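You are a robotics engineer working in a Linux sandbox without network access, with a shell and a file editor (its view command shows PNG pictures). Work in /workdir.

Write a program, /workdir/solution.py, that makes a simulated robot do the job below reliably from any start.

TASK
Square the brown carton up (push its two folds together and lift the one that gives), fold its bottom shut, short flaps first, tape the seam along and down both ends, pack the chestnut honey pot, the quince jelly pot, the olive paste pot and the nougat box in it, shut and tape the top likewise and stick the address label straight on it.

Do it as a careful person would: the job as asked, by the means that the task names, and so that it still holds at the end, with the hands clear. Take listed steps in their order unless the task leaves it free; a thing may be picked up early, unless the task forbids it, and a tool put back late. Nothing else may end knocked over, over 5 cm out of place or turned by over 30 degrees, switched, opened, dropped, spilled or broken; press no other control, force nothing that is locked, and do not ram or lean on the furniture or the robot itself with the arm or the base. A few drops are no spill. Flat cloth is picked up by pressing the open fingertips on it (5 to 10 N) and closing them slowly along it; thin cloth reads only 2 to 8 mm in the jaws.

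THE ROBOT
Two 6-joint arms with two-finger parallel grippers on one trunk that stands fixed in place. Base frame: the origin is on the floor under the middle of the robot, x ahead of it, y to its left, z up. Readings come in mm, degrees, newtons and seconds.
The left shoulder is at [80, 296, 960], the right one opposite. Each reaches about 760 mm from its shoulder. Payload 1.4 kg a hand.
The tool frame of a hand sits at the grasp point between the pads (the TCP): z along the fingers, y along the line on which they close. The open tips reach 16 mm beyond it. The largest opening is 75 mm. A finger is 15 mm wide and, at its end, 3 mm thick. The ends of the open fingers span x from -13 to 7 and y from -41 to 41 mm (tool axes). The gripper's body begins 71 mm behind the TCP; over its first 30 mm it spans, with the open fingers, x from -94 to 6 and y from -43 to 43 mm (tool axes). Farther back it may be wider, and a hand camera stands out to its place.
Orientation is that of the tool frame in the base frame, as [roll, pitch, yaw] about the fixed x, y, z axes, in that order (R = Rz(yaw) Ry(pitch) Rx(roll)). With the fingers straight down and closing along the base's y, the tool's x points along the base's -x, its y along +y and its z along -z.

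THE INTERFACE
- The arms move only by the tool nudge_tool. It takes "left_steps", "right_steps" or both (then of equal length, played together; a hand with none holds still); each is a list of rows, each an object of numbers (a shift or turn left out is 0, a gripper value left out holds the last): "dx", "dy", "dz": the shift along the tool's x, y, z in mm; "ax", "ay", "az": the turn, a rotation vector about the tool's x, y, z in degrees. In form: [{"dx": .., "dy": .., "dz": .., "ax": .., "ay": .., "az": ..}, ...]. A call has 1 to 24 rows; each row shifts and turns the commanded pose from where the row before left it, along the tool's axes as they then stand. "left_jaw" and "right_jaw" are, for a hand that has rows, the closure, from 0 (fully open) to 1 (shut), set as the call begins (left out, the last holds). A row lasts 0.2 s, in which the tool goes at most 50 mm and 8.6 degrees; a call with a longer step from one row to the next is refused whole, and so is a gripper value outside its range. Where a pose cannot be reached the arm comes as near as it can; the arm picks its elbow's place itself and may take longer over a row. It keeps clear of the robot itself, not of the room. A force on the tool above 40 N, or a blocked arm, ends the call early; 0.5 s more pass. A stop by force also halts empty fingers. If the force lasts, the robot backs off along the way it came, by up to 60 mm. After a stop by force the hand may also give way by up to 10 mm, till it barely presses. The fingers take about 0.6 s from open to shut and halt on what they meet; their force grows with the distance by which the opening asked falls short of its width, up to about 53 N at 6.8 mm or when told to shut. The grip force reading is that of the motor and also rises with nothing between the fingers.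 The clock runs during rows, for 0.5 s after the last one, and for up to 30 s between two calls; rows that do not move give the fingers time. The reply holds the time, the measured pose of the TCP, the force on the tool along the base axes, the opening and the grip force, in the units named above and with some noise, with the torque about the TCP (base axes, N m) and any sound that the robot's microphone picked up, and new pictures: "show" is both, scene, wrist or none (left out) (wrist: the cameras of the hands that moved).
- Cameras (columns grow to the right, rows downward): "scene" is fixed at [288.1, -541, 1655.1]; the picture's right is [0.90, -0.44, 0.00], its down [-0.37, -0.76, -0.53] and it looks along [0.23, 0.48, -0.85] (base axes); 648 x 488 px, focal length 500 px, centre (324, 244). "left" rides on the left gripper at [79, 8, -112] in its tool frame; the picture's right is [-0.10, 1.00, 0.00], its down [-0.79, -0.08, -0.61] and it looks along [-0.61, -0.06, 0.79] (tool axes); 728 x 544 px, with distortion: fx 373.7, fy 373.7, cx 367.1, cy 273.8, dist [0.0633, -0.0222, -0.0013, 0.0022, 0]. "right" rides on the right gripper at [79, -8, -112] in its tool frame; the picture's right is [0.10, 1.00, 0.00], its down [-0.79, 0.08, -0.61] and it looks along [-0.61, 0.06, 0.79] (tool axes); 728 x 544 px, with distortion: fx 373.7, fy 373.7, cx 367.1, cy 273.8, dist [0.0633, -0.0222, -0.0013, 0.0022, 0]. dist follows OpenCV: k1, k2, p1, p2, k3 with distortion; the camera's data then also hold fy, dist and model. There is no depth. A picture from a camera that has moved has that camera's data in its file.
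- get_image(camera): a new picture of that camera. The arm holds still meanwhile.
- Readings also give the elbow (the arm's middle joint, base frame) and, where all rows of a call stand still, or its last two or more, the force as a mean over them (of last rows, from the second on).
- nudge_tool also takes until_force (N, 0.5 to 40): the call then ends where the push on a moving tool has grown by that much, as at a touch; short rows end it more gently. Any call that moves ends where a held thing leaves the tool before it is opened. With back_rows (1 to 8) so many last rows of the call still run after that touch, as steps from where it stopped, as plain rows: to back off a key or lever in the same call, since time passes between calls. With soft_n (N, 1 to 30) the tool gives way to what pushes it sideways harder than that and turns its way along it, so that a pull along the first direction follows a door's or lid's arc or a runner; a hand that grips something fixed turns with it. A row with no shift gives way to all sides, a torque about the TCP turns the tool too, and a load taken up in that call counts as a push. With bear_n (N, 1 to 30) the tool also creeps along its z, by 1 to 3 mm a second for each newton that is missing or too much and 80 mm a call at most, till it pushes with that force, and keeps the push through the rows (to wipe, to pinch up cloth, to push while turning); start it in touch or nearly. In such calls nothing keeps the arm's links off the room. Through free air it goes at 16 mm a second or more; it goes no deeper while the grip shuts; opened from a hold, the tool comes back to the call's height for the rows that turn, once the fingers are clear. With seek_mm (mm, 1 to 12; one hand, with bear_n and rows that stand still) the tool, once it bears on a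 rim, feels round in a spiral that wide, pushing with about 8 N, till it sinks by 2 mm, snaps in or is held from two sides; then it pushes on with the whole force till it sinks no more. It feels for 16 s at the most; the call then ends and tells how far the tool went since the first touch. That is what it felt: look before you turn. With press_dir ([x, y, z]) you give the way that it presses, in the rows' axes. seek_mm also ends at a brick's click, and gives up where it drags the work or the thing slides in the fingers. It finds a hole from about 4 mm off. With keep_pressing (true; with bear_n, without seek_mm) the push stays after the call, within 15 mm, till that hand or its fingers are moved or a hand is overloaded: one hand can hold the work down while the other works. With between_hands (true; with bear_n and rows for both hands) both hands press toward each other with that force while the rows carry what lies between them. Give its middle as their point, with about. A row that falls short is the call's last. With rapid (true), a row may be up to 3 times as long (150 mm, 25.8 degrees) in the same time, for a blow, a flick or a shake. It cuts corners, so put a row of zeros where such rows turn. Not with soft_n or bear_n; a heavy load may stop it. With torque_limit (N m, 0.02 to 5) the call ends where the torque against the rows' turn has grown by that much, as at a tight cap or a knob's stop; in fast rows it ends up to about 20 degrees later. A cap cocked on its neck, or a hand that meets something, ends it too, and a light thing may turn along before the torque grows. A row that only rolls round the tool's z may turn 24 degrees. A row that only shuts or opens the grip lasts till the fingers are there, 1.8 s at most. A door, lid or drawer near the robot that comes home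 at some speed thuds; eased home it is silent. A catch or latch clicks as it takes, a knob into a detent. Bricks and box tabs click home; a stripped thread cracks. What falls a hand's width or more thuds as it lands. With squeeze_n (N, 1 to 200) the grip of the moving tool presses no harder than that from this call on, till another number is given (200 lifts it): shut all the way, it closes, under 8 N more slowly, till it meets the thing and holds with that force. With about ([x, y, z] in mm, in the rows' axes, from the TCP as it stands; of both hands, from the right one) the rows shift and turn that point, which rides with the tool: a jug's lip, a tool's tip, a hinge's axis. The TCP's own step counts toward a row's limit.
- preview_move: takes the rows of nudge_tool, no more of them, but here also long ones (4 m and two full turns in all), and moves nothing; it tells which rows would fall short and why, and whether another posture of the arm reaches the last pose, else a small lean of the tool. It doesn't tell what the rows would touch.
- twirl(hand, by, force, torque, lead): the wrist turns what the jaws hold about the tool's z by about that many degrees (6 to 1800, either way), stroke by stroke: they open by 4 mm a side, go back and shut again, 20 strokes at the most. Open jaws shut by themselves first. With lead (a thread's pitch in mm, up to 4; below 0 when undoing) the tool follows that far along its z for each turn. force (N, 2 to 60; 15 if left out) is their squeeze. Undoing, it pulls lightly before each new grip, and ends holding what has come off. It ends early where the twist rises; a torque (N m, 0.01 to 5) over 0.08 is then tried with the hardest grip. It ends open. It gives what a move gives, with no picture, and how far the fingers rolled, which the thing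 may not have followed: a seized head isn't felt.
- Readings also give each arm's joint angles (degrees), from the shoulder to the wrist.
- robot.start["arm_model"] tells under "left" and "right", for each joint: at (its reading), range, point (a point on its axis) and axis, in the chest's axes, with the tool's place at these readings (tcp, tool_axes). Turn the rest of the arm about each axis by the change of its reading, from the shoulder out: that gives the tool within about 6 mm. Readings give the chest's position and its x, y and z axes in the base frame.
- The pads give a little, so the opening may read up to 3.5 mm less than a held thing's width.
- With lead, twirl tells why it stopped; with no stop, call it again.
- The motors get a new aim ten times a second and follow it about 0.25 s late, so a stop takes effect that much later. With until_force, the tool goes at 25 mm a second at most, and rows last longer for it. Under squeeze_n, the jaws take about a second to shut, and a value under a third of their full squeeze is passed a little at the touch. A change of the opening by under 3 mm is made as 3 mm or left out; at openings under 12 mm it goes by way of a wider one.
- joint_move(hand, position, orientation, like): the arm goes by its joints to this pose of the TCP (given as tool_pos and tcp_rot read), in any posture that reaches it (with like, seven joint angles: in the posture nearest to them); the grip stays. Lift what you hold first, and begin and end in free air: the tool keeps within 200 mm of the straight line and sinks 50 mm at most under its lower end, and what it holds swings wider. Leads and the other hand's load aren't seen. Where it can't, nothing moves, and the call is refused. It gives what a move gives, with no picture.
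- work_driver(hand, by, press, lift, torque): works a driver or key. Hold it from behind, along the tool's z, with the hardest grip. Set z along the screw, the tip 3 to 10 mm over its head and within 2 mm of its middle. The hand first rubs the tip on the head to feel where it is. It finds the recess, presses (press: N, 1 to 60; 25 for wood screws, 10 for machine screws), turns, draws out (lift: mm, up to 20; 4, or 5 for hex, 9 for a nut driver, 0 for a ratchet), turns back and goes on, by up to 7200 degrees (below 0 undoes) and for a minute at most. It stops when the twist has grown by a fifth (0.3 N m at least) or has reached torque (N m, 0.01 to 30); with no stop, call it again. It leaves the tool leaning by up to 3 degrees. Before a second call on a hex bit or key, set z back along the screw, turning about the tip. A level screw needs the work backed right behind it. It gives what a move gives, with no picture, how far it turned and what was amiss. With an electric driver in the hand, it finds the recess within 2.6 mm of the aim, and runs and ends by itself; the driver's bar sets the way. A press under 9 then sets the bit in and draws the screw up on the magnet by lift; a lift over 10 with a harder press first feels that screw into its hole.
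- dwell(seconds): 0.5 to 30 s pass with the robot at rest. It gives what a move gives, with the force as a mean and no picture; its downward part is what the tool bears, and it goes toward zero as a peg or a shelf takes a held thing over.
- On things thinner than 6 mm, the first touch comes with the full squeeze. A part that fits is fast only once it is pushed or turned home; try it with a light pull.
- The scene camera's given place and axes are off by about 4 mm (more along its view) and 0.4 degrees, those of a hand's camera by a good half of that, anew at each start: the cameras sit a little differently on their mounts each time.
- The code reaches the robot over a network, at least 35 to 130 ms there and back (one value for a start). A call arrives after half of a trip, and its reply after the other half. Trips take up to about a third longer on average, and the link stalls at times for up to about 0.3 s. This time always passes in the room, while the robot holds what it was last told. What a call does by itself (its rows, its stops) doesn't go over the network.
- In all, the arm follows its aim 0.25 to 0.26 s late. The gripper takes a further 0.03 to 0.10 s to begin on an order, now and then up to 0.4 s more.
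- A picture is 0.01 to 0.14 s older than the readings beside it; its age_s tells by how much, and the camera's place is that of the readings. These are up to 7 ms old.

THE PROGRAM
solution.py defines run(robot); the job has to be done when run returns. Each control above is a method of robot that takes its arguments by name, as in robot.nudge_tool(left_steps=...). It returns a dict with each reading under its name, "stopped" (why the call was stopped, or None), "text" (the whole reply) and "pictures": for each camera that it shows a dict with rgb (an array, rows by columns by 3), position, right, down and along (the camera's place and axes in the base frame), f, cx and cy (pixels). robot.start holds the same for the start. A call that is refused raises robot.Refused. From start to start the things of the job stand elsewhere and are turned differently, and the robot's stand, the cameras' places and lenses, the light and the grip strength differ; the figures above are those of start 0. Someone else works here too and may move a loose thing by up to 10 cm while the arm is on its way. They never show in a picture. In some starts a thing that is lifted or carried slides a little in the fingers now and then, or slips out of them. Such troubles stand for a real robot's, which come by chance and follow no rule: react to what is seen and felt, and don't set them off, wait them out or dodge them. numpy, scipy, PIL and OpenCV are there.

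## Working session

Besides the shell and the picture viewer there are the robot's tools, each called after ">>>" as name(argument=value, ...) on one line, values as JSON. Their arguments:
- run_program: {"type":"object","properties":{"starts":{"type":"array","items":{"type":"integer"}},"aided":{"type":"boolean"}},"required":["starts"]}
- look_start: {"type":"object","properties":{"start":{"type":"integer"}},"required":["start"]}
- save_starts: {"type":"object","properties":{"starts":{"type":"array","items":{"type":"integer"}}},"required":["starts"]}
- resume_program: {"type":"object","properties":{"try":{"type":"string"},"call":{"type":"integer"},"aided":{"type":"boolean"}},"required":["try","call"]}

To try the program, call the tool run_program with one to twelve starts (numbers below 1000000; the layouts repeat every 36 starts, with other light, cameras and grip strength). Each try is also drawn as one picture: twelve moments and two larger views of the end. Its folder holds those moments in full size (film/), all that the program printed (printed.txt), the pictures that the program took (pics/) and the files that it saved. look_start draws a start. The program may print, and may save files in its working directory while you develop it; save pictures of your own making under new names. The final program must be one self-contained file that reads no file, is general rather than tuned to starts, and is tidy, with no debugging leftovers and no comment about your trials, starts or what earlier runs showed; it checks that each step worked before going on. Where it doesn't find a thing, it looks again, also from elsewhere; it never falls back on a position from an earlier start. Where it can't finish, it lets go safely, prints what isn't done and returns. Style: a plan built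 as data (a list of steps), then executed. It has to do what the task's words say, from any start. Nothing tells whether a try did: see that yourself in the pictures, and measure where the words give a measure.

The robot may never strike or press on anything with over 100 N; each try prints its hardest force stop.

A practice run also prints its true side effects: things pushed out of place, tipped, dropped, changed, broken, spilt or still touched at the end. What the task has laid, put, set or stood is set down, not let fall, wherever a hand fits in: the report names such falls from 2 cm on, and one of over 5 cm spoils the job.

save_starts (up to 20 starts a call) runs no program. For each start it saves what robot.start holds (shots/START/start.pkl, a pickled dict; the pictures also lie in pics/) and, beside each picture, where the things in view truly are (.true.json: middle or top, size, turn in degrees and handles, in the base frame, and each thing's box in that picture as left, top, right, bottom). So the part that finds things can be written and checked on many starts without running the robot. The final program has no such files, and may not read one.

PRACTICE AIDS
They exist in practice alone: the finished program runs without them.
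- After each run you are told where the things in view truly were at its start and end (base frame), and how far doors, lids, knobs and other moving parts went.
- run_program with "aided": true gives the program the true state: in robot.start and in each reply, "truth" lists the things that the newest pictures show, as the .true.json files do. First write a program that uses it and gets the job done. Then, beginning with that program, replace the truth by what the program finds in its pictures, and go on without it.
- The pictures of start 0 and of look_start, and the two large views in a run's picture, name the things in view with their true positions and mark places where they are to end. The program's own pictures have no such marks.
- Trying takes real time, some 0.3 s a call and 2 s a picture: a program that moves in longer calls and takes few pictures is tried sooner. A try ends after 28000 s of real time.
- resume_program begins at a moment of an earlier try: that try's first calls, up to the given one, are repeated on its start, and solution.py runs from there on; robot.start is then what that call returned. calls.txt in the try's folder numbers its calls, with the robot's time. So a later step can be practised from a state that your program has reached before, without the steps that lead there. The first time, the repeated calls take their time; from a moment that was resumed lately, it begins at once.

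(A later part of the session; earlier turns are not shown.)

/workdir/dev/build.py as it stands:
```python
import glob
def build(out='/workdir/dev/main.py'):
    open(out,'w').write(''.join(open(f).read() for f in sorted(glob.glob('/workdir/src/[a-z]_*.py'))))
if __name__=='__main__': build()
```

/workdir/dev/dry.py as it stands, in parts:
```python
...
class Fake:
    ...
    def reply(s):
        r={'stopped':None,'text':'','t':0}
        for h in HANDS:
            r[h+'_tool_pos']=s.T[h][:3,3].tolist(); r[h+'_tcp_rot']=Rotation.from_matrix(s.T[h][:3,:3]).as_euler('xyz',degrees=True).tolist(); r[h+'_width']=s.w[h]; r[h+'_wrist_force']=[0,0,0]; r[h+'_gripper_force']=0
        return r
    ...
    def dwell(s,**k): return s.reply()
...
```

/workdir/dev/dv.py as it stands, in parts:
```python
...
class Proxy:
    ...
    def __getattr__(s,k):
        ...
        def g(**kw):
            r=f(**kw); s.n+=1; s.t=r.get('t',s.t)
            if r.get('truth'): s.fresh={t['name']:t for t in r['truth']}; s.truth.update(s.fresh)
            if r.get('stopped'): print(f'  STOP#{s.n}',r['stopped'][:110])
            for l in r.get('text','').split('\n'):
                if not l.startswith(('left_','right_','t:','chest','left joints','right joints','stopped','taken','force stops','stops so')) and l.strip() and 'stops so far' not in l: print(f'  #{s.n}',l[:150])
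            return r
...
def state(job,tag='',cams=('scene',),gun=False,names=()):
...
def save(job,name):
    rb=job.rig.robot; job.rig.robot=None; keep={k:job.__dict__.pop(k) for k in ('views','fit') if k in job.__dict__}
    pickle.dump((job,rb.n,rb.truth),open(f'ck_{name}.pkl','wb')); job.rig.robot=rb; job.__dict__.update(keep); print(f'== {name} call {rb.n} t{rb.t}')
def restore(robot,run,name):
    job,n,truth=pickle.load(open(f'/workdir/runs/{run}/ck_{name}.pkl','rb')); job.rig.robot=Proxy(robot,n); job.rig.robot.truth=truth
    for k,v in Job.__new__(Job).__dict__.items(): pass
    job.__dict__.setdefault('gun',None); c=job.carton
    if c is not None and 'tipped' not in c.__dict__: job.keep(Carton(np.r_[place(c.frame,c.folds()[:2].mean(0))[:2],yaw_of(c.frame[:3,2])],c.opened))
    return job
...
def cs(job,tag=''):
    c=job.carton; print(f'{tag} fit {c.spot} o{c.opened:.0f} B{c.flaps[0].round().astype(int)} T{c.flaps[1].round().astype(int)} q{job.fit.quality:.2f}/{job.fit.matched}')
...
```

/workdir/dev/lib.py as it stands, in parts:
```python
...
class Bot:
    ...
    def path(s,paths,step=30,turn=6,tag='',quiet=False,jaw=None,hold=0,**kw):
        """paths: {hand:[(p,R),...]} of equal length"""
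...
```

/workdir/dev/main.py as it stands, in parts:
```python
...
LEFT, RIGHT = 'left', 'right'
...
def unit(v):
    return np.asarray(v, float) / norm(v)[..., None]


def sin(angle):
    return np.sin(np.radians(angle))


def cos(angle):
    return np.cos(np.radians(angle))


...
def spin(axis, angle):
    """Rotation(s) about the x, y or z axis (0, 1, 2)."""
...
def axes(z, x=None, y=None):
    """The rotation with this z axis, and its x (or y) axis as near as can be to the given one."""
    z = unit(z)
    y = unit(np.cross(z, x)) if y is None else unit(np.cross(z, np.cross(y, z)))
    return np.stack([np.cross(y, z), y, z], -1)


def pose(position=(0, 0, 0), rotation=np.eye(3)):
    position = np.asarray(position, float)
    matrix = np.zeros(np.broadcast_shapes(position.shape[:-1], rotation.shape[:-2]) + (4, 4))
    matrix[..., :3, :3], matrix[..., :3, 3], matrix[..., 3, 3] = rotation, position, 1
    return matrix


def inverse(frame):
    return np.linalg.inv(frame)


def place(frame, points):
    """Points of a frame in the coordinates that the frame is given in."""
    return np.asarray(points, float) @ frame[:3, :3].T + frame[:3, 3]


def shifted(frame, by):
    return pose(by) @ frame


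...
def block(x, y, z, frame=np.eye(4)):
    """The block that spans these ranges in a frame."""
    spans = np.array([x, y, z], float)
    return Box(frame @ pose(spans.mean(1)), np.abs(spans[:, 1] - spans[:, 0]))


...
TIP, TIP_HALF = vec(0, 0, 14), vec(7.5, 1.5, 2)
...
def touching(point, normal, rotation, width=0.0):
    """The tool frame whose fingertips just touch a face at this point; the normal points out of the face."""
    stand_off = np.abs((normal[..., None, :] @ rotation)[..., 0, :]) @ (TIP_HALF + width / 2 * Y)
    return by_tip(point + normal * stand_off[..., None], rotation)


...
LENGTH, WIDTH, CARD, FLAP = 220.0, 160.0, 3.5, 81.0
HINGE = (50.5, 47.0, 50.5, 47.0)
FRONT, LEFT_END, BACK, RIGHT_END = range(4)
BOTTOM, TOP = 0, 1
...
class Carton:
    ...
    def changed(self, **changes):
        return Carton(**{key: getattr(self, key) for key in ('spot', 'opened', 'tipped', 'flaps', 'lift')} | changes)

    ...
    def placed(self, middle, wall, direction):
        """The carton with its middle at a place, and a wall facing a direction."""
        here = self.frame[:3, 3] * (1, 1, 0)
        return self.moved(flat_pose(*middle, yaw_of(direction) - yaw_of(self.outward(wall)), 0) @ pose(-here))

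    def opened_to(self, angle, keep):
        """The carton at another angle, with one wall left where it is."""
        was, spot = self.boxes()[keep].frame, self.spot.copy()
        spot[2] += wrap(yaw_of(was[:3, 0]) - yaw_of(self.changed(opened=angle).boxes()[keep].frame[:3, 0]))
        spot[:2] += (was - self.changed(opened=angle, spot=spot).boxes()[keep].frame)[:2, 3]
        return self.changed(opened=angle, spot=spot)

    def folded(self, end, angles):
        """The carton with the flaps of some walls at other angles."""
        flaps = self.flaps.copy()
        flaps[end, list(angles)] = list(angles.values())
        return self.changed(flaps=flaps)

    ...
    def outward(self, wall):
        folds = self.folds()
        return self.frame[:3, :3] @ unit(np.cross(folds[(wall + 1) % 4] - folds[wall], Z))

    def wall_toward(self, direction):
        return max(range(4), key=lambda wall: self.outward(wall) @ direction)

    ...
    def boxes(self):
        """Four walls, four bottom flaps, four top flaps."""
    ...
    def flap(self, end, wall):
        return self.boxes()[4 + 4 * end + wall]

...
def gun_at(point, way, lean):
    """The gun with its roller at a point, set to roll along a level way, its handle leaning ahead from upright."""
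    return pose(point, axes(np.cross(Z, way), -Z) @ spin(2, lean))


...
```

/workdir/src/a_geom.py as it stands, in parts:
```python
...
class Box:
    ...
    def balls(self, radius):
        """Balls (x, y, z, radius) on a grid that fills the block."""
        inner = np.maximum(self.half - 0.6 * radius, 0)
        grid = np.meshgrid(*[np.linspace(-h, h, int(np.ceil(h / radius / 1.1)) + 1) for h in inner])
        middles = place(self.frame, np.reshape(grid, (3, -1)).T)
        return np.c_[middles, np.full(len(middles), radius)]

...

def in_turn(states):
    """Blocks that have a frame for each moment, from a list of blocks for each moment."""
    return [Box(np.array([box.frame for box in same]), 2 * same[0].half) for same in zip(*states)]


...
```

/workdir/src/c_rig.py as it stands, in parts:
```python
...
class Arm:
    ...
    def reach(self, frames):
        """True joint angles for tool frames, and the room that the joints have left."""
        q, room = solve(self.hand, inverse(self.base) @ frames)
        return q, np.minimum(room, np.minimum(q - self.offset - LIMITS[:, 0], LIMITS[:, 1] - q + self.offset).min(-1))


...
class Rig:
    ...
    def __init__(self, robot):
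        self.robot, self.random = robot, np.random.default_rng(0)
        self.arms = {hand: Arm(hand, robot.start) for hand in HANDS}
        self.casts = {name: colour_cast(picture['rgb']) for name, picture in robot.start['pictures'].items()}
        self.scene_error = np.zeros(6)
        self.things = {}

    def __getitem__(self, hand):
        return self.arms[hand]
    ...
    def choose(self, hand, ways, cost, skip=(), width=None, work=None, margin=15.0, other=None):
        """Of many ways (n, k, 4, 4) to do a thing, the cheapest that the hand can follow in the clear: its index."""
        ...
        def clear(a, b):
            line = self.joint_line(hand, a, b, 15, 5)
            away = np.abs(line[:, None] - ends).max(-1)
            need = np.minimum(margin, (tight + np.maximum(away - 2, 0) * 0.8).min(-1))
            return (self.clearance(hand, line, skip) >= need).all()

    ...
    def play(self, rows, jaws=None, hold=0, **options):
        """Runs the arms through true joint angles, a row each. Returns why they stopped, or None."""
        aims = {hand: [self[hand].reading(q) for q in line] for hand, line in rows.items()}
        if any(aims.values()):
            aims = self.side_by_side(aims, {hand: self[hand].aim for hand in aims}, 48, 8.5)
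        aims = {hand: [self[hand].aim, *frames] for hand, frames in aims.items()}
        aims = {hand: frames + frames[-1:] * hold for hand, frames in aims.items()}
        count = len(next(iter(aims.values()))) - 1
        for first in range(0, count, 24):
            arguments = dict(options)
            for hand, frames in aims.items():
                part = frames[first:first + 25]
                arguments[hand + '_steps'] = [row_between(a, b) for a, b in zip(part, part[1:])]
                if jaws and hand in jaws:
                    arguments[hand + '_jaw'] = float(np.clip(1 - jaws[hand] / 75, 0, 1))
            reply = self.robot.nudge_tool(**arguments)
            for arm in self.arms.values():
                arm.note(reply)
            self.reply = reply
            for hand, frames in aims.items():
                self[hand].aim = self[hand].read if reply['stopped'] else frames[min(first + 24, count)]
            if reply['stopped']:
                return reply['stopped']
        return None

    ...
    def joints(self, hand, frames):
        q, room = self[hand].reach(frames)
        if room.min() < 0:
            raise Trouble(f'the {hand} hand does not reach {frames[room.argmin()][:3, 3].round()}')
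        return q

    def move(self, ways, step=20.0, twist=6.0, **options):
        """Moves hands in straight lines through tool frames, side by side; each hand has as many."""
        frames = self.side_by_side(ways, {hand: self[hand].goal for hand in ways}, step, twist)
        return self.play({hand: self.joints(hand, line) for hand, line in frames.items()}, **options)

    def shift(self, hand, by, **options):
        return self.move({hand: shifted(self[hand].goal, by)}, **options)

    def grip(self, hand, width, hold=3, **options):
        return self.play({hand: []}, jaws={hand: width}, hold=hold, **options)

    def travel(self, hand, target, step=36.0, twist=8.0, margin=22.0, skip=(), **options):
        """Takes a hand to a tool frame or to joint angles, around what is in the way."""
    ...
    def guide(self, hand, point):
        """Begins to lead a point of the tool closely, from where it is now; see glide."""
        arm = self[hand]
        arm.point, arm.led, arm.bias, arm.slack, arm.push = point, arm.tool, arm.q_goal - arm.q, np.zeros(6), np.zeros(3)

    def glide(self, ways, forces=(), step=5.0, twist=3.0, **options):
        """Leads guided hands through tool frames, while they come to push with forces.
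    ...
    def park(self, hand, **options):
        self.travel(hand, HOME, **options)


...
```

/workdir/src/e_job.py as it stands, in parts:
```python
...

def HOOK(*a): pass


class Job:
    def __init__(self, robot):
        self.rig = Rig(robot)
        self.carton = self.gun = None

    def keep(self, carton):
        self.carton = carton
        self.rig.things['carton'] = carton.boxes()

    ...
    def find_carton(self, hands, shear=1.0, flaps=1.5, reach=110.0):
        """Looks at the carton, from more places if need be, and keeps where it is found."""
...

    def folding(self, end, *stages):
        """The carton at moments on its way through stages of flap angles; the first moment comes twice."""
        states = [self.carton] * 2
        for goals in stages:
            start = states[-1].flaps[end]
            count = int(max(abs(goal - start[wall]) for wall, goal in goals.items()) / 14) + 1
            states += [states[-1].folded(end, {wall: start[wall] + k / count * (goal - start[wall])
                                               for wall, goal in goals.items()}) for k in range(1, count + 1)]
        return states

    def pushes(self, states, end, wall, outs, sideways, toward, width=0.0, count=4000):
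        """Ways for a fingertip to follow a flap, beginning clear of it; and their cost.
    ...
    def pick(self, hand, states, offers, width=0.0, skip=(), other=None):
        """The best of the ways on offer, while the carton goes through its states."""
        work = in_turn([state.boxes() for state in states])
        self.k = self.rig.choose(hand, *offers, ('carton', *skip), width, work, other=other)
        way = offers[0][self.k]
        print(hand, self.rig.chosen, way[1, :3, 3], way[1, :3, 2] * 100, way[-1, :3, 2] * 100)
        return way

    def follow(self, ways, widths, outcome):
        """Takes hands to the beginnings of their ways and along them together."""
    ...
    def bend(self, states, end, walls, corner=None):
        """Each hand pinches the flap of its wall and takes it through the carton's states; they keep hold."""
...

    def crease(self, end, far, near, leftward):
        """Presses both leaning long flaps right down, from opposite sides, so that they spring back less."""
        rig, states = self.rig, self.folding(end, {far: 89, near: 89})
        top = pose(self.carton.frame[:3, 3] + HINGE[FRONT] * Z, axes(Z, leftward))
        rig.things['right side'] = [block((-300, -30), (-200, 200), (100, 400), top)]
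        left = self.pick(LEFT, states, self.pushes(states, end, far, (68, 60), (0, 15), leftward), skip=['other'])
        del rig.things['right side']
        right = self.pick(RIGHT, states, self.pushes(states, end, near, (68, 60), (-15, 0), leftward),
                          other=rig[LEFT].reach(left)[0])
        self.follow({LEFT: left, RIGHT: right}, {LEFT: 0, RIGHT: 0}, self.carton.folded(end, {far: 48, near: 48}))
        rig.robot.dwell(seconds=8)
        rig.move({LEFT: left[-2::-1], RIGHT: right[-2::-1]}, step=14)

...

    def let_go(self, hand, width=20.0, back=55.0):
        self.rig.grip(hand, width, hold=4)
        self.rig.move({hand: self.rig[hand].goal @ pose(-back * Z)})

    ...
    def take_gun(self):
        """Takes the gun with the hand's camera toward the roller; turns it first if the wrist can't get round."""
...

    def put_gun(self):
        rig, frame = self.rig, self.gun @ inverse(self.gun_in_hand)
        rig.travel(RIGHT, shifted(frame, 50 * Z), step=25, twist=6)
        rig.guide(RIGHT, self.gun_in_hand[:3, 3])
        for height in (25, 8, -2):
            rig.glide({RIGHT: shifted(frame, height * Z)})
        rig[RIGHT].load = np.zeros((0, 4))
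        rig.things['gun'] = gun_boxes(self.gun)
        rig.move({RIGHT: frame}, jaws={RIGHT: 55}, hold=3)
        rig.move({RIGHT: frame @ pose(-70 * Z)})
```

```bash
cd /workdir; python - <<'E'
import re
p='src/c_rig.py'; s=open(p).read()
s=s.replace("""        self.things = {}

    def __getitem__""","""        self.things, self.heard = {}, []

    def __getitem__""")
s=s.replace("""            self.reply = reply
""","""            self.reply = reply
            self.heard += [word for line in reply['text'].splitlines() if line.startswith('heard:')
                           for word in line[6:].replace(',', ' ').split()]
""")
open(p,'w').write(s)
p='src/e_job.py'; s=open(p).read()
s=s.replace("""def HOOK(*a): pass

""","""def HOOK(*a): pass


SEAM = spin(2, 122.0) @ X
FAR = np.cross(SEAM, Z)

""")
old=s[s.index("    def crease("):s.index("    def let_go(")]
new='''    def sides(self):
        """The walls at the seam's left and right end, the far one and the near one."""
        return [self.carton.wall_toward(way) for way in (SEAM, -SEAM, FAR, -FAR)]

    def lean_flap(self, end, wall, middle):
        """The right hand leans a short flap in and keeps hold; it pulls the carton square and to a place meanwhile."""
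        carton = self.carton
        square = carton.opened_to(135 - carton.opened / 2, (wall + 2) % 4)
        states = [carton, carton, square] + [square.folded(end, {wall: angle})
                                             for angle in np.linspace(carton.flaps[end, wall], 48, 6)[1:]]
        there = states[-1].changed(opened=90)
        there = there if middle is None else there.placed(middle, self.sides()[0], SEAM)
        self.bend(states + [there, there.folded(end, {wall: 27})], end, {RIGHT: wall})

    def shut(self, end, middle=None):
        """Folds both short flaps down and leans the long ones over them."""
        rig, (left, right, far, near) = self.rig, self.sides()
        self.lean_flap(end, left, middle)
        self.let_go(RIGHT)
        self.find_carton([RIGHT], shear=4, flaps=3)
        self.lean_flap(end, right, middle)
        self.find_carton([LEFT], shear=3, flaps=3, reach=30)
        HOOK(self, 'locked')
        states = self.folding(end, {left: 100})
        self.follow({LEFT: self.pick(LEFT, states, self.pushes(states, end, left, (68, 58), (-45, 45), FAR))},
                    {LEFT: 0}, states[-1])
        self.let_go(RIGHT)
        self.find_carton([RIGHT], shear=2, flaps=4, reach=30)
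        HOOK(self, 'shortL')
        states = self.folding(end, {right: 96})
        rig.things['sweep'] = [self.carton.folded(end, {far: angle}).flap(end, far) for angle in (20, 40, 60, 80)]
        way = self.pick(RIGHT, states, self.pushes(states, end, right, (71, 72), (22, 50), -FAR, 75), 75)
        del rig.things['sweep']
        self.follow({RIGHT: way}, {RIGHT: 75}, states[-1])
        rig.move({LEFT: rig[LEFT].goal @ pose(-40 * Z)})
        self.keep(self.carton.folded(end, {left: 95}))
        HOOK(self, 'shorts')
        for wall in (far, near):
            self.bend(self.folding(end, {wall: 70}) + [self.carton.folded(end, {wall: 42})], end, {LEFT: wall}, SEAM)
            if wall == far:
                rig.move({RIGHT: rig[RIGHT].goal @ pose(-40 * Z)})
                self.keep(self.carton.folded(end, {left: 86, right: 86}))
                rig.park(RIGHT)
            self.let_go(LEFT)
            self.find_carton([LEFT], shear=2, flaps=4)
            HOOK(self, 'long')

    def crease(self, end):
        """Presses both leaning long flaps right down, from opposite sides, so that they spring back less."""
        rig, (far, near) = self.rig, self.sides()[2:]
        states = self.folding(end, {far: 89, near: 89})
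        top = pose(self.carton.frame[:3, 3] + HINGE[FRONT] * Z, axes(Z, SEAM))
        rig.grip(LEFT, 0)
        rig.things['right side'] = [block((-300, -30), (-200, 200), (100, 400), top)]
        left = self.pick(LEFT, states, self.pushes(states, end, far, (68, 60), (0, 15), SEAM), skip=['other'])
        del rig.things['right side']
        right = self.pick(RIGHT, states, self.pushes(states, end, near, (68, 60), (-15, 0), SEAM),
                          other=rig[LEFT].reach(left)[0])
        self.follow({LEFT: left, RIGHT: right}, {LEFT: 0, RIGHT: 0}, self.carton.folded(end, {far: 48, near: 48}))
        rig.robot.dwell(seconds=8)
        rig.move({LEFT: left[-2::-1], RIGHT: right[-2::-1]}, step=14)
        rig.park(LEFT)
        self.find_carton([RIGHT], shear=1, flaps=4, reach=30)

    def seam(self):
        """The frame at the seam's right end: x along the seam, z up."""
        along = self.carton.outward(self.sides()[0])
        return pose(self.carton.frame[:3, 3], axes(Z, along)) @ pose((-LENGTH / 2 - CARD, 0, HINGE[FRONT] + CARD / 2))

    def press(self, hand, frames, force):
        """Leads the fingertips through frames and presses them down at the last."""
        self.rig.guide(hand, TIP)
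        for frame in frames:
            self.rig.glide({hand: frame})
        self.rig.glide({hand: frames[-1]}, {hand: -force * Z})

    def lift_off(self, hand, height=45.0):
        rig, frame = self.rig, self.rig[hand].led
        rig.glide({hand: frame})
        rig.glide({hand: shifted(frame, height * Z)}, step=9)

    def hold_shut(self, end):
        """The left hand's open fingers press both long flaps down, near the seam's left end."""
        rig, carton, seam, count = self.rig, self.carton, self.seam(), 600
        slant, flip = rig.random.uniform(10, 55, (count, 1, 1)), rig.random.choice([-1, 1], (count, 1, 1))
        rotation = axes(-Z * cos(slant) - seam[:3, 0] * sin(slant), y=seam[:3, 1] * flip)
        ways = touching(place(seam, [(199, 0, height) for height in (85, 40, 0)]), Z, rotation)
        shut = carton.changed(flaps=np.where(np.arange(2)[:, None] == end, 90, carton.flaps))
        way = self.pick(LEFT, [carton, shut, shut], (ways, np.abs(slant.ravel() - 35)), 60)
        rig.travel(LEFT, way[0], jaws={LEFT: 75}, margin=15)
        rig.guide(LEFT, TIP)
        rig.glide({LEFT: way[0]})
        rig.glide({LEFT: way[1]}, step=7)
        rig.glide({LEFT: way[2]}, {LEFT: -6 * Z}, jaws={LEFT: 44}, squeeze_n=30)
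        rig.glide({LEFT: way[2]}, {LEFT: -15 * Z})
        self.keep(shut)

'''
s=s.replace(old,new)
s=s.replace("""    def put_gun(self):""",'''    def tape(self, end):
        """Rolls the tape up the right end, along the seam and down the left end, and cuts it there."""
        rig, seam, count = self.rig, self.seam(), 3000

        def gun(along, up, lean, *_):
            return gun_at(place(seam, (along, 0, up)), seam[:3, 0], float(lean)) @ inverse(self.gun_in_hand)

        def roll(rows):
            for row in rows:
                off = rig.glide({RIGHT: gun(*row)}, {RIGHT: row[3] * seam[:3, 0] - row[4] * Z})
                HOOK(self, row, off)
        self.hold_shut(end)
        HOOK(self, 'held')
        rig.travel(RIGHT, gun(*STROKE['up'][0]), step=25, twist=6)
        rig.guide(RIGHT, self.gun_in_hand[:3, 3])
        rig.heard.clear()
        roll(STROKE['up'] + STROKE['along'])
        self.lift_off(LEFT)
        rig.park(LEFT)
        roll(STROKE['on'])
        sight = unit(rig.random.normal(0, 1, (count, 3)) * rig.random.uniform(0, 0.6, (count, 1)) - Z)
        spots = place(seam, rig.random.uniform((110, -70, 0), (190, -45, 0), (count, 3)))
        rotation = axes(sight, rig.random.normal(0, 1, (count, 3)))
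        ways = np.stack([touching(spots + height * Z, Z, rotation) for height in (40, 0, 0, 0)], 1)
        passing = rig.joints(RIGHT, np.array([gun(*STROKE['down'][k]) for k in (0, 1, 7, -1)]))
        way = ways[rig.choose(LEFT, ways, 30 * (1 + sight[:, 2]), ['carton'], 0, self.carton.boxes(), 25, passing)]
        rig.travel(LEFT, way[0], jaws={LEFT: 0}, margin=15)
        self.press(LEFT, way[:2], 14)
        roll(STROKE['down'])
        self.lift_off(LEFT)
        rig.park(LEFT)
        rig.shift(RIGHT, 90 * Z)
        print(rig.heard.count('rip'), rig.heard.count('snap'))

    def put_gun(self):''')
s=s.replace("""FAR = np.cross(SEAM, Z)

""","""FAR = np.cross(SEAM, Z)

# The gun's roller along the seam and above it, the gun's lean, and its push ahead and down in N.
STROKE = {
    'up': [(-55, -45, -15, 0, 0), (-30, -58, -40, 0, 0), (-25, -58, -40, 0, 0), (-18, -58, -40, 0, 0),
           (-12, -58, -40, 2, 0), *[(-12, up, -40, 4, 0) for up in (-57, -45, -33, -21, -9)], (-12, -4, -40, 1, 0)],
    'along': [(-14, 14, -35, 0, 0), (-2, 16, -15, 0, 0), (0, 12, 0, 0, 2),
              *[(along, 12, 0, 0, 6) for along in (3, 15, 30, 45, 60, 75, 90, 105)]],
    'on': [(105 + 2 * lean - lean // 60 * 5, 12, lean, 0, 6) for lean in range(10, 61, 10)],
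    'down': [(224, 12, 62, 0, 2), (243, 14, 70, 0, 0), (243, -2, 70, 0, 0), (239, -3, 70, -2, 0),
             *[(239, up, 70, -4, 0) for up in (-5, -17, -30, -44, -58)],
             *[(239, -58, lean, -3, 0) for lean in (55, 45, 35, 28)], (270, -50, 35, 0, 0)]}

""",1)
open(p,'w').write(s)
p='dev/dv.py'; s=open(p).read()
s=s.replace("job.__dict__.setdefault('gun',None);","job.__dict__.setdefault('gun',None); job.rig.__dict__.setdefault('heard',[]);")
s=s.replace("if not l.startswith(('left_',","if not l.startswith(('heard: rip','left_',")
open(p,'w').write(s)
E
python dev/build.py
cat > solution.py <<'E'
import sys; sys.path.insert(0,'/workdir/dev')
from dv import *
def hook(job,k,off=None):
    if isinstance(k,str): cs(job,k) if hasattr(job,'fit') else 0; state(job,k); save(job,k)
def run(robot):
    job=restore(robot,'069_start5','packed'); rig=job.rig; main.HOOK=hook
    rig.park(LEFT); job.find_carton([RIGHT],shear=.3,flaps=3); cs(job)
    job.shut(TOP); job.crease(TOP); hook(job,'creased')
    job.take_gun(); job.tape(TOP); state(job,'taped'); save(job,'taped')
E
python dev/dry.py
```

```text
 fit [ 378.7  -53.4 -148.3] o90 B[88 90 90 90] T[  0 -27  -5 -27] q1.00/100
right [14.6  9.2 19.3] [281.4  50.4 873.6] [ 52.1 -17.7 -83.5] [  7.3  54.6 -83.5]
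right [14.   9.2 18.2] [ 420.4 -191.5  873.6] [-10.6  46.4 -88. ] [ 36.8 -30.  -88. ]
locked fit [ 378.4  -53.4 -148.2] o90 B[88 90 90 90] T[ 0 27 -5 27] q1.00/100
== locked call 573 t0
left [44.4 15.4  1.1] [299.4  14.5 898. ] [ 22.  -43.6 -87.3] [ 31.8 -59.3 -73.9]
shortL fit [ 378.4  -53.4 -148.2] o90 B[88 90 90 90] T[  0  27  -5 100] q1.00/100
== shortL call 581 t0
 WHY right reach 1035 of 4000 per pt [1051 1160 1224 1272 1317 1364 1400]
  clear per pt [1035 1025  936  767  446   29    0]
  gaps [53.7 28.2 23.3 20.   9.1 -3.5 -5.3] z [  5.5  66.6 -74.4] [ 62.   38.5 -68.4] [(-5, 'work', 8, 'pt', 6, 'ball', 16), (-3, 'other', [6, 33, 34]), (20, 'nougat box', 0, 'pt', 6, 'ball', 33)]Traceback (most recent call last):
  File "/workdir/dev/dry.py", line 38, in <module>
    import solution; t=time.time(); solution.run(fake); print('DRY OK',round(time.time()-t,1))
                                    ~~~~~~~~~~~~^^^^^^
  File "/workdir/solution.py", line 8, in run
    job.shut(TOP); job.crease(TOP); hook(job,'creased')
    ~~~~~~~~^^^^^
  File "/workdir/dev/main.py", line 1343, in shut
    way = self.pick(RIGHT, states, self.pushes(states, end, right, (71, 72), (22, 50), -FAR, 75), 75)
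  File "/workdir/dev/main.py", line 1283, in pick
    self.k = self.rig.choose(hand, *offers, ('carton', *skip), width, work, other=other)
             ~~~~~~~~~~~~~~~^^^^^^^^^^^^^^^^^^^^^^^^^^^^^^^^^^^^^^^^^^^^^^^^^^^^^^^^^^^^
  File "/workdir/dev/dv.py", line 98, in _c
    try: return _choose(s,*a,**k)
                ~~~~~~~^^^^^^^^^^
  File "/workdir/dev/main.py", line 681, in choose
    raise Trouble(f'the {hand} hand has no room at {ways[0, 0, :3, 3].round()}')
main.Trouble: the right hand has no room at [ 388. -135.  955.]
```

```bash
cd /workdir; grep lifted runs/069_start5/printed.txt; sed -i 's/job.shut(TOP);/job.shut(TOP,(420,-120));/' solution.py; python dev/dry.py | cut -c1-200
```

```text
lifted [ 1.6 -0.7 -4.1] 51.0
lifted [ 1.2 -0.8 -3.7] 51.2
lifted [ 2.6 -0.1 -3.1] 51.2
lifted [-0.3 -0.1 -1.8] 38.7
 fit [ 378.7  -53.4 -148.3] o90 B[88 90 90 90] T[  0 -27  -5 -27] q1.00/100
right [14.6  9.2 19.3] [281.4  50.4 873.6] [ 52.1 -17.7 -83.5] [  7.1  54.6 -83.5]
right [14.7  9.2 19.1] [ 464.2 -256.9  873.6] [  3.3  53.1 -84.6] [ 49.2 -20.2 -84.7]
locked fit [ 420. -120. -148.] o90 B[88 90 90 90] T[ 0 27 -5 27] q1.00/100
== locked call 574 t0
left [49.8 18.7  1.1] [340.8 -52.3 898. ] [ 22.2 -43.5 -87.3] [ 32.  -59.2 -73.9]
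shortL fit [ 420. -120. -148.] o90 B[88 90 90 90] T[  0  27  -5 100] q1.00/100
== shortL call 582 t0
 WHY right reach 936 of 4000 per pt [ 990 1097 1169 1231 1289 1352 1403]
  clear per pt [936 926 835 669 376  22   0]
  gaps [53.7 28.2 23.3 20.   9.1 -3.5 -5.3] z [  5.3  66.6 -74.4] [ 61.9  38.7 -68.4] [(-5, 'work', 8, 'pt', 6, 'ball', 16), (-3, 'other', [6, 33, 34]), (21, 'sweep', 3, 'pt', 5, 'ball', 34)]Traceback (most recent call last):
  File "/workdir/dev/dry.py", line 38, in <module>
    import solution; t=time.time(); solution.run(fake); print('DRY OK',round(time.time()-t,1))
                                    ~~~~~~~~~~~~^^^^^^
  File "/workdir/solution.py", line 8, in run
    job.shut(TOP,(420,-120)); job.crease(TOP); hook(job,'creased')
    ~~~~~~~~^^^^^^^^^^^^^^^^
  File "/workdir/dev/main.py", line 1343, in shut
    way = self.pick(RIGHT, states, self.pushes(states, end, right, (71, 72), (22, 50), -FAR, 75), 75)
  File "/workdir/dev/main.py", line 1283, in pick
    self.k = self.rig.choose(hand, *offers, ('carton', *skip), width, work, other=other)
             ~~~~~~~~~~~~~~~^^^^^^^^^^^^^^^^^^^^^^^^^^^^^^^^^^^^^^^^^^^^^^^^^^^^^^^^^^^^
  File "/workdir/dev/dv.py", line 98, in _c
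    try: return _choose(s,*a,**k)
                ~~~~~~~^^^^^^^^^^
  File "/workdir/dev/main.py", line 681, in choose
    raise Trouble(f'the {hand} hand has no room at {ways[0, 0, :3, 3].round()}')
main.Trouble: the right hand has no room at [ 430. -202.  955.]
```

```bash
cd /workdir; cat runs/052_start5/printed.txt | cut -c1-220; cat runs/054_start5/printed.txt | cut -c1-220
```

```text
right [15.4  9.2 18.8] [337.3 -33.  959.5] [ 25.5   8.1 -96.3] [ -0.6  51.2 -85.9]
bent #198 | bB-2 fB1 lB0 rB28 C[504, -63, 851] y129 t90 lw83 bT-2 rT1
 fit [ 435.3 -115.9 -140.8] o83 B[ 1 -1 -1 27] T[ 0  7 -3  1] q0.97/102
right [14.5  9.2 19. ] [ 482.  -207.6  959.5] [ 24.4  16.8 -95.5] [ 48.1 -21.1 -85.1]
bent #214 | bB-2 fB-2 lB27 rB25 C[487, -83, 852] y128 t90 lw84 bT-4 lT9
 fit [ 421.9 -127.5 -141.6] o83 B[ 0 27 -1 24] T[ 0  8 -3  2] q0.77/60
== locked call 217 t339.7
left [42.4 16.9  1.4] [324.9 -59.1 976.4] [ 45.4 -32.  -83.2] [ 37.8 -56.7 -73.2]
 l p[353.1 -95.1 911.8] lag[-17.3  13.9 -23.8] [ 5.3  4.1 -1.2] F[0.5 4.3 8.6] w0.0 q[ 45  21 111   4  82  69]
 fit [ 410.6 -130.2 -143.4] o86 B[  0  25  -1 100] T[ 1  8 -4  1] q0.97/85
 #229 | bB-2 fB-2 lB24 rB99 C[477, -82, 852] y126 t90 lw88 bT-3 rT1
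== shortL call 229 t356.6
right [15.8  0.9 45. ] [ 395.5 -204.2  991.1] [ 15.8  48.  -86.3] [ 24.1  15.6 -95.8]
 l p[345.4 -88.9 900.3] lag[ -9.6   7.7 -12.2] [ 3.   2.1 -1. ] F[ 1.  -0.6  3.9] w0.0 q[ 45  21 112   6  83  69]
 r p[ 369.2 -152.2  910.1] lag[-0.9  6.  -2.2] [ 1.5  0.7 -0.4] F[-1.2 -2.6  2.5] w74.9 q[ 27  10 109  45  89  -6]
shorts #235 | bB-2 fB-1 lB93 rB101 C[476, -80, 851] y126 t90 lw88 bT-3 lT9 rT1
held #237 | bB-2 fB-1 lB93 rB94 C[476, -79, 851] y126 t90 lw88 bT-3 lT9 rT1
== shorts call 237 t369.2
left [12.3  6.4 34. ] [421.   -6.6 963. ] [ 57.4 -77.6 -26.2] [ 71.6 -67.  -19.5]
 l p[387.9 -29.1 947. ] lag[-0.1 -2.2  0.4] [-0.5  0.6 -0.3] F[-0.4  0.4 -1.1] w2.9 q[ 51  13 141 -52  98 -42]
A #249 | bB-1 fB42 lB93 rB93 C[479, -74, 851] y127 t90 lw88 bT-5 lT9 rT1
 fit [ 404.9 -127.1 -143.8] o88 B[36 86 -1 86] T[ 1  8 -3  1] q0.94/132
A alone #257 | bB-1 fB36 lB88 rB83 C[479, -74, 851] y127 t90 lw88 bT-5 rT1
== longA call 257 t406.9
left [22.4  9.2 18.6] [279.7 -96.7 963. ] [ 55.  -73.7 -39.2] [ 33.2 -89.7 -29.1]
 l p[312.1 -72.7 950.2] lag[ 1.7  0.9 -2.9] [ 1.1 -0.4  0.5] F[ 0.7 -0.9  0. ] w3.1 q[ 42  10 137 -39  63  37]
 fit [ 398.  -125.2 -146. ] o89 B[37 86 40 86] T[ 2  5 -3  1] q0.90/114
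roof #273 | bB37 fB30 lB85 rB86 C[470, -77, 851] y124 t90 lw90 fT0 rT1
== roof call 273 t438.3
left [16.2 19.2  3.1] [439.2 -72.3 976.4] [ 15.2 -77.9 -60.9] [-11.  -61.7 -77.9]
right [30.2 19.8  0.1] [ 354.6 -160.1  975.5] [ 34.4  25.4 -90.4] [ 32.4  21.5 -92.1]
creased #285 | bB47 fB47 lB87 rB87 C[469, -75, 851] y125 t90 lw90 bT-3 fT1 lT9 rT1
 fit [ 396.2 -123.2 -145.6] o89 B[47 86 48 86] T[ 2  7 -4  1] q0.98/87
== creased call 289 t476.6
 #312 | bB47 lB87 C[469, -75, 851] y125 t90 lw90 red tape g[461.0, -493.0, 796.0] y35.0 t2 bT-3 lT9
[ 603.4 -453.1  749. ] 34.02630450094886
left [41.6 24.6  0. ] [345.6 -47.8 961.2] [ 32.  -47.6 -81.9] [ 32.  -47.6 -81.9]
 l p[348.8 -51.6 922.2] lag[-11.4  11.9 -13.4] [3.5 3.3 0.6] F[-2.3  3.4  7.5] w45.0 q[ 49  20 100  25  85  -6]
shut #320 | bw90 bB86 fB85 lB89 rB89 C[469, -75, 851] y124 t90 rw90 fT1 rT1
== shut call 320 t524.8
 r p[ 535.1 -328.8 1032.7] lag[3.6 2.5 9.8] [-0.6 -2.5  1. ] F[ 2.6 -1.8 -3.6] w21.8 q[-20  11 110  -4  35  -6]
[ 0.7 -0.1  4.7  0.2  4.9 -0.3] 0.79 79 [2.3 0.9 2.2 0.7 0.7 0.5]
gun mid [ 538.  -332.9  979. ]
 #329 | bw90 bB86 fB85 lB89 rB90 C[469, -75, 851] y124 t90 rw90 red tape g[543.0, -332.0, 981.0] y121.0 t91 fT1 rT1
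== ready call 329 t536.4
```

View /workdir/runs/052_start5/film.png

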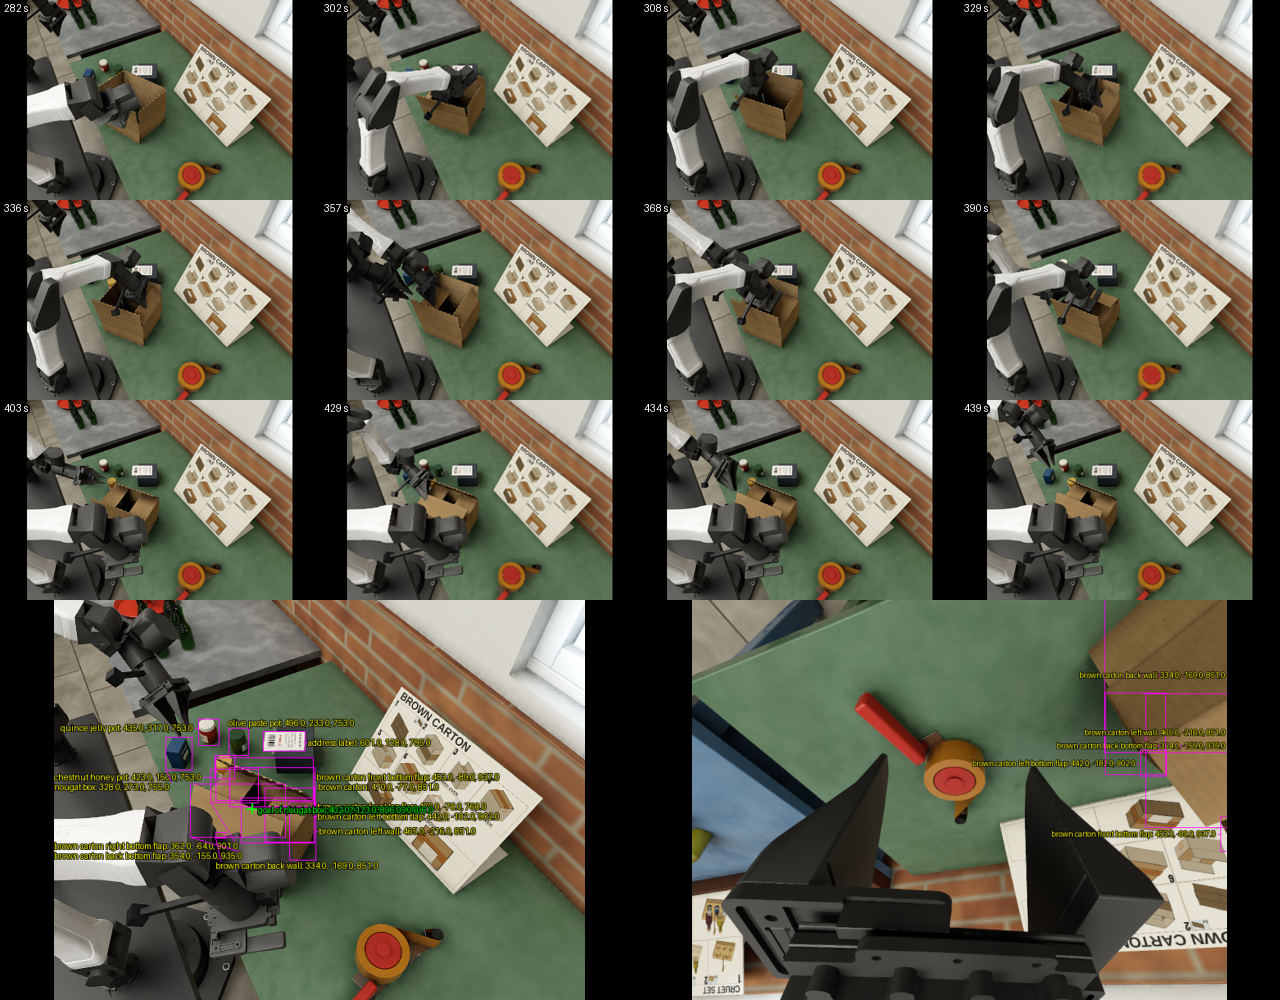

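```bash
cd /workdir; python - <<'E'
p='src/a_geom.py'; s=open(p).read()
s=s.replace('''def in_turn(states):''','''class Balls:
    """Room that is kept free for an arm."""

    def __init__(self, middles, radii):
        self.middles, self.radii = middles.reshape(-1, 3), np.broadcast_to(radii, middles.shape[:-1]).ravel()

    def distance(self, points):
        square = (points ** 2).sum(-1)[..., None] + (self.middles ** 2).sum(-1) - 2 * points @ self.middles.T
        return (np.sqrt(np.maximum(square, 0)) - self.radii).min(-1)


def in_turn(states):''')
open(p,'w').write(s)
p='src/e_job.py'; s=open(p).read()
old=s[s.index("        states = self.folding(end, {left: 100})"):s.index("        self.follow({RIGHT: way}, {RIGHT: 75}")]
new='''        states = self.folding(end, {left: 100})
        later = rig.joints(RIGHT, self.span_flaps(end, states[-1], ['other'])[1])
        rig.things['later'] = [Balls(*rig[RIGHT].balls(later[[0, 2, 4, -1]], 75))]
        way = self.pick(LEFT, states, self.pushes(states, end, left, (68, 58), (-55, 55), FAR))
        del rig.things['later']
        self.follow({LEFT: way}, {LEFT: 0}, states[-1])
        self.let_go(RIGHT)
        self.find_carton([RIGHT], shear=2, flaps=4, reach=30)
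        HOOK(self, 'shortL')
        states, way = self.span_flaps(end, self.carton)
'''
s=s.replace(old,new)
s=s.replace('''    def shut(self, end, middle=None):''','''    def span_flaps(self, end, carton, skip=()):
        """How the right hand's open fingers push the right short flap down and come to rest on both."""
        rig, (_, right, far, _) = self.rig, self.sides()
        states = self.folding(end, {right: 96}, start=carton)
        rig.things['sweep'] = [carton.folded(end, {far: angle}).flap(end, far) for angle in (20, 40, 60, 80)]
        way = self.pick(RIGHT, states, self.pushes(states, end, right, (71, 72), (15, 55), -FAR, 75), 75, skip)
        del rig.things['sweep']
        return states, way

    def shut(self, end, middle=None):''')
s=s.replace("def folding(self, end, *stages):","def folding(self, end, *stages, start=None):").replace("states = [self.carton] * 2\n        for goals in stages:\n            start = states[-1].flaps[end]","states = [start or self.carton] * 2\n        for goals in stages:\n            start = states[-1].flaps[end]")
open(p,'w').write(s)
E
python dev/build.py; python dev/dry.py | cut -c1-200
```

```text
 fit [ 378.7  -53.4 -148.3] o90 B[88 90 90 90] T[  0 -27  -5 -27] q1.00/100
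right [14.6  9.2 19.3] [281.4  50.4 873.6] [ 52.1 -17.7 -83.5] [  7.1  54.6 -83.5]
right [14.7  9.2 19.1] [ 464.2 -256.9  873.6] [  3.3  53.1 -84.6] [ 49.2 -20.2 -84.7]
locked fit [ 420. -120. -148.] o90 B[88 90 90 90] T[ 0 27 -5 27] q1.00/100
== locked call 574 t0
right [50.4 17.1  2. ] [ 414.9 -191.4  906.6] [ 38.8  60.9 -69.1] [ 27.2  17.  -94.7]
left [26.8 12.  14.2] [372.9 -31.6 894.9] [ -4.8 -73.  -68.2] [ 11.7 -80.9 -57.7]
shortL fit [ 420. -120. -148.] o90 B[88 90 90 90] T[  0  27  -5 100] q1.00/100
== shortL call 582 t0
right [14.8 13.6  6.4] [ 419.8 -192.3  916.8] [ -4.9  51.  -85.9] [ 24.2  15.1 -95.8]
shorts fit [ 420. -120. -148.] o90 B[88 90 90 90] T[ 0 96 -5 95] q1.00/100
== shorts call 586 t0
 WHY left reach 863 of 3000 per pt [1399 1456 1433 1407 1350 1255 1108  987 1288]
  clear per pt [863 863 863 862 781 656 109   0 675]
  gaps [38.6  8.4  8.4  8.4  8.4  8.4  4.6 -4.2  8.4] z [ 44.1 -78.2 -44. ] [ 72.6 -60.4 -32.8] [(-4, 'work', 8, 'pt', 7, 'ball', 50), (-1, 'trunk', 0, 'pt', 7, 'ball', 7), (8, 'work', 10, 'pt', 8, 'bTraceback (most recent call last):
  File "/workdir/dev/dry.py", line 38, in <module>
    import solution; t=time.time(); solution.run(fake); print('DRY OK',round(time.time()-t,1))
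                                    ~~~~~~~~~~~~^^^^^^
  File "/workdir/solution.py", line 8, in run
    job.shut(TOP,(420,-120)); job.crease(TOP); hook(job,'creased')
    ~~~~~~~~^^^^^^^^^^^^^^^^
  File "/workdir/dev/main.py", line 1370, in shut
    self.bend(self.folding(end, {wall: 70}) + [self.carton.folded(end, {wall: 42})], end, {LEFT: wall}, SEAM)
    ~~~~~~~~~^^^^^^^^^^^^^^^^^^^^^^^^^^^^^^^^^^^^^^^^^^^^^^^^^^^^^^^^^^^^^^^^^^^^^^^^^^^^^^^^^^^^^^^^^^^^^^^^
  File "/workdir/dev/main.py", line 1314, in bend
    ways[hand] = self.pick(hand, states, self.pinches(states, end, wall, corner), 16, skip, other)
                 ~~~~~~~~~^^^^^^^^^^^^^^^^^^^^^^^^^^^^^^^^^^^^^^^^^^^^^^^^^^^^^^^^^^^^^^^^^^^^^^^^
  File "/workdir/dev/main.py", line 1294, in pick
    self.k = self.rig.choose(hand, *offers, ('carton', *skip), width, work, other=other)
             ~~~~~~~~~~~~~~~^^^^^^^^^^^^^^^^^^^^^^^^^^^^^^^^^^^^^^^^^^^^^^^^^^^^^^^^^^^^
  File "/workdir/dev/dv.py", line 98, in _c
    try: return _choose(s,*a,**k)
                ~~~~~~~^^^^^^^^^^
  File "/workdir/dev/main.py", line 692, in choose
    raise Trouble(f'the {hand} hand has no room at {ways[0, 0, :3, 3].round()}')
main.Trouble: the left hand has no room at [424.  44. 911.]
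```

```bash
cd /workdir; python - <<'E'
p='src/e_job.py'; s=open(p).read()
old=s[s.index("        for wall in (far, near):\n            self.bend"):s.index("    def crease(")]
new='''        if end == BOTTOM:
            self.bend(self.folding(end, {far: 70}) + [self.carton.folded(end, {far: 42})], end, {LEFT: far}, SEAM)
        else:
            states = self.folding(end, {far: 75})
            way = self.pick(LEFT, states, self.pushes(states, end, far, (70, 64), (-10, 70), SEAM))
            self.follow({LEFT: way}, {LEFT: 0}, self.carton.folded(end, {far: 40}))
        rig.move({RIGHT: rig[RIGHT].goal @ pose(-40 * Z)})
        self.keep(self.carton.folded(end, {left: 86, right: 86}))
        rig.park(RIGHT)
        if end == BOTTOM:
            self.let_go(LEFT)
            self.find_carton([LEFT], shear=2, flaps=4)
            self.bend(self.folding(end, {near: 70}) + [self.carton.folded(end, {near: 42})], end, {LEFT: near}, SEAM)
            self.let_go(LEFT)
        else:
            rig.move({LEFT: way[-2::-1]}, step=14)
        self.find_carton([LEFT], shear=2, flaps=4)
        HOOK(self, 'long')

'''
s=s.replace(old,new)
open(p,'w').write(s)
E
python dev/build.py; python dev/dry.py | cut -c1-200
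```

```text
 fit [ 378.7  -53.4 -148.3] o90 B[88 90 90 90] T[  0 -27  -5 -27] q1.00/100
right [14.6  9.2 19.3] [281.4  50.4 873.6] [ 52.1 -17.7 -83.5] [  7.1  54.6 -83.5]
right [14.7  9.2 19.1] [ 464.2 -256.9  873.6] [  3.3  53.1 -84.6] [ 49.2 -20.2 -84.7]
locked fit [ 420. -120. -148.] o90 B[88 90 90 90] T[ 0 27 -5 27] q1.00/100
== locked call 574 t0
right [50.4 17.1  2. ] [ 414.9 -191.4  906.6] [ 38.8  60.9 -69.1] [ 27.2  17.  -94.7]
left [26.8 12.  14.2] [372.9 -31.6 894.9] [ -4.8 -73.  -68.2] [ 11.7 -80.9 -57.7]
shortL fit [ 420. -120. -148.] o90 B[88 90 90 90] T[  0  27  -5 100] q1.00/100
== shortL call 582 t0
right [14.8 13.6  6.4] [ 419.8 -192.3  916.8] [ -4.9  51.  -85.9] [ 24.2  15.1 -95.8]
shorts fit [ 420. -120. -148.] o90 B[88 90 90 90] T[ 0 96 -5 95] q1.00/100
== shorts call 586 t0
left [14.6 14.6  5.1] [476.7  -5.9 902.6] [-12.3 -55.6 -82.2] [ -1.  -73.4 -67.9]
long fit [ 420. -120. -148.] o90 B[88 90 90 90] T[ 0 86 40 86] q1.00/100
== long call 596 t0
left [19.7 21.3  2.2] [456.5 -79.1 893.8] [  4.9 -66.5 -74.5] [ 49.7  -4.9 -86.7]
right [33.5 15.   2.7] [ 337.4 -180.8  902.6] [ 18.3  51.1 -84. ] [ 42.7  73.5 -52.7]
creased fit [ 420. -120. -148.] o90 B[88 90 90 90] T[48 86 48 86] q1.00/100
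== creased call 607 t0
left [57.7 24.6  0. ] [370.4 -40.7 881.9] [ 30.4 -48.6 -81.9] [ 30.4 -48.6 -81.9]
held fit [ 420. -120. -148.] o90 B[88 90 90 90] T[90 90 90 90] q1.00/100
== held call 620 t0
0 0
== taped call 676 t0
DRY OK 5.7
```

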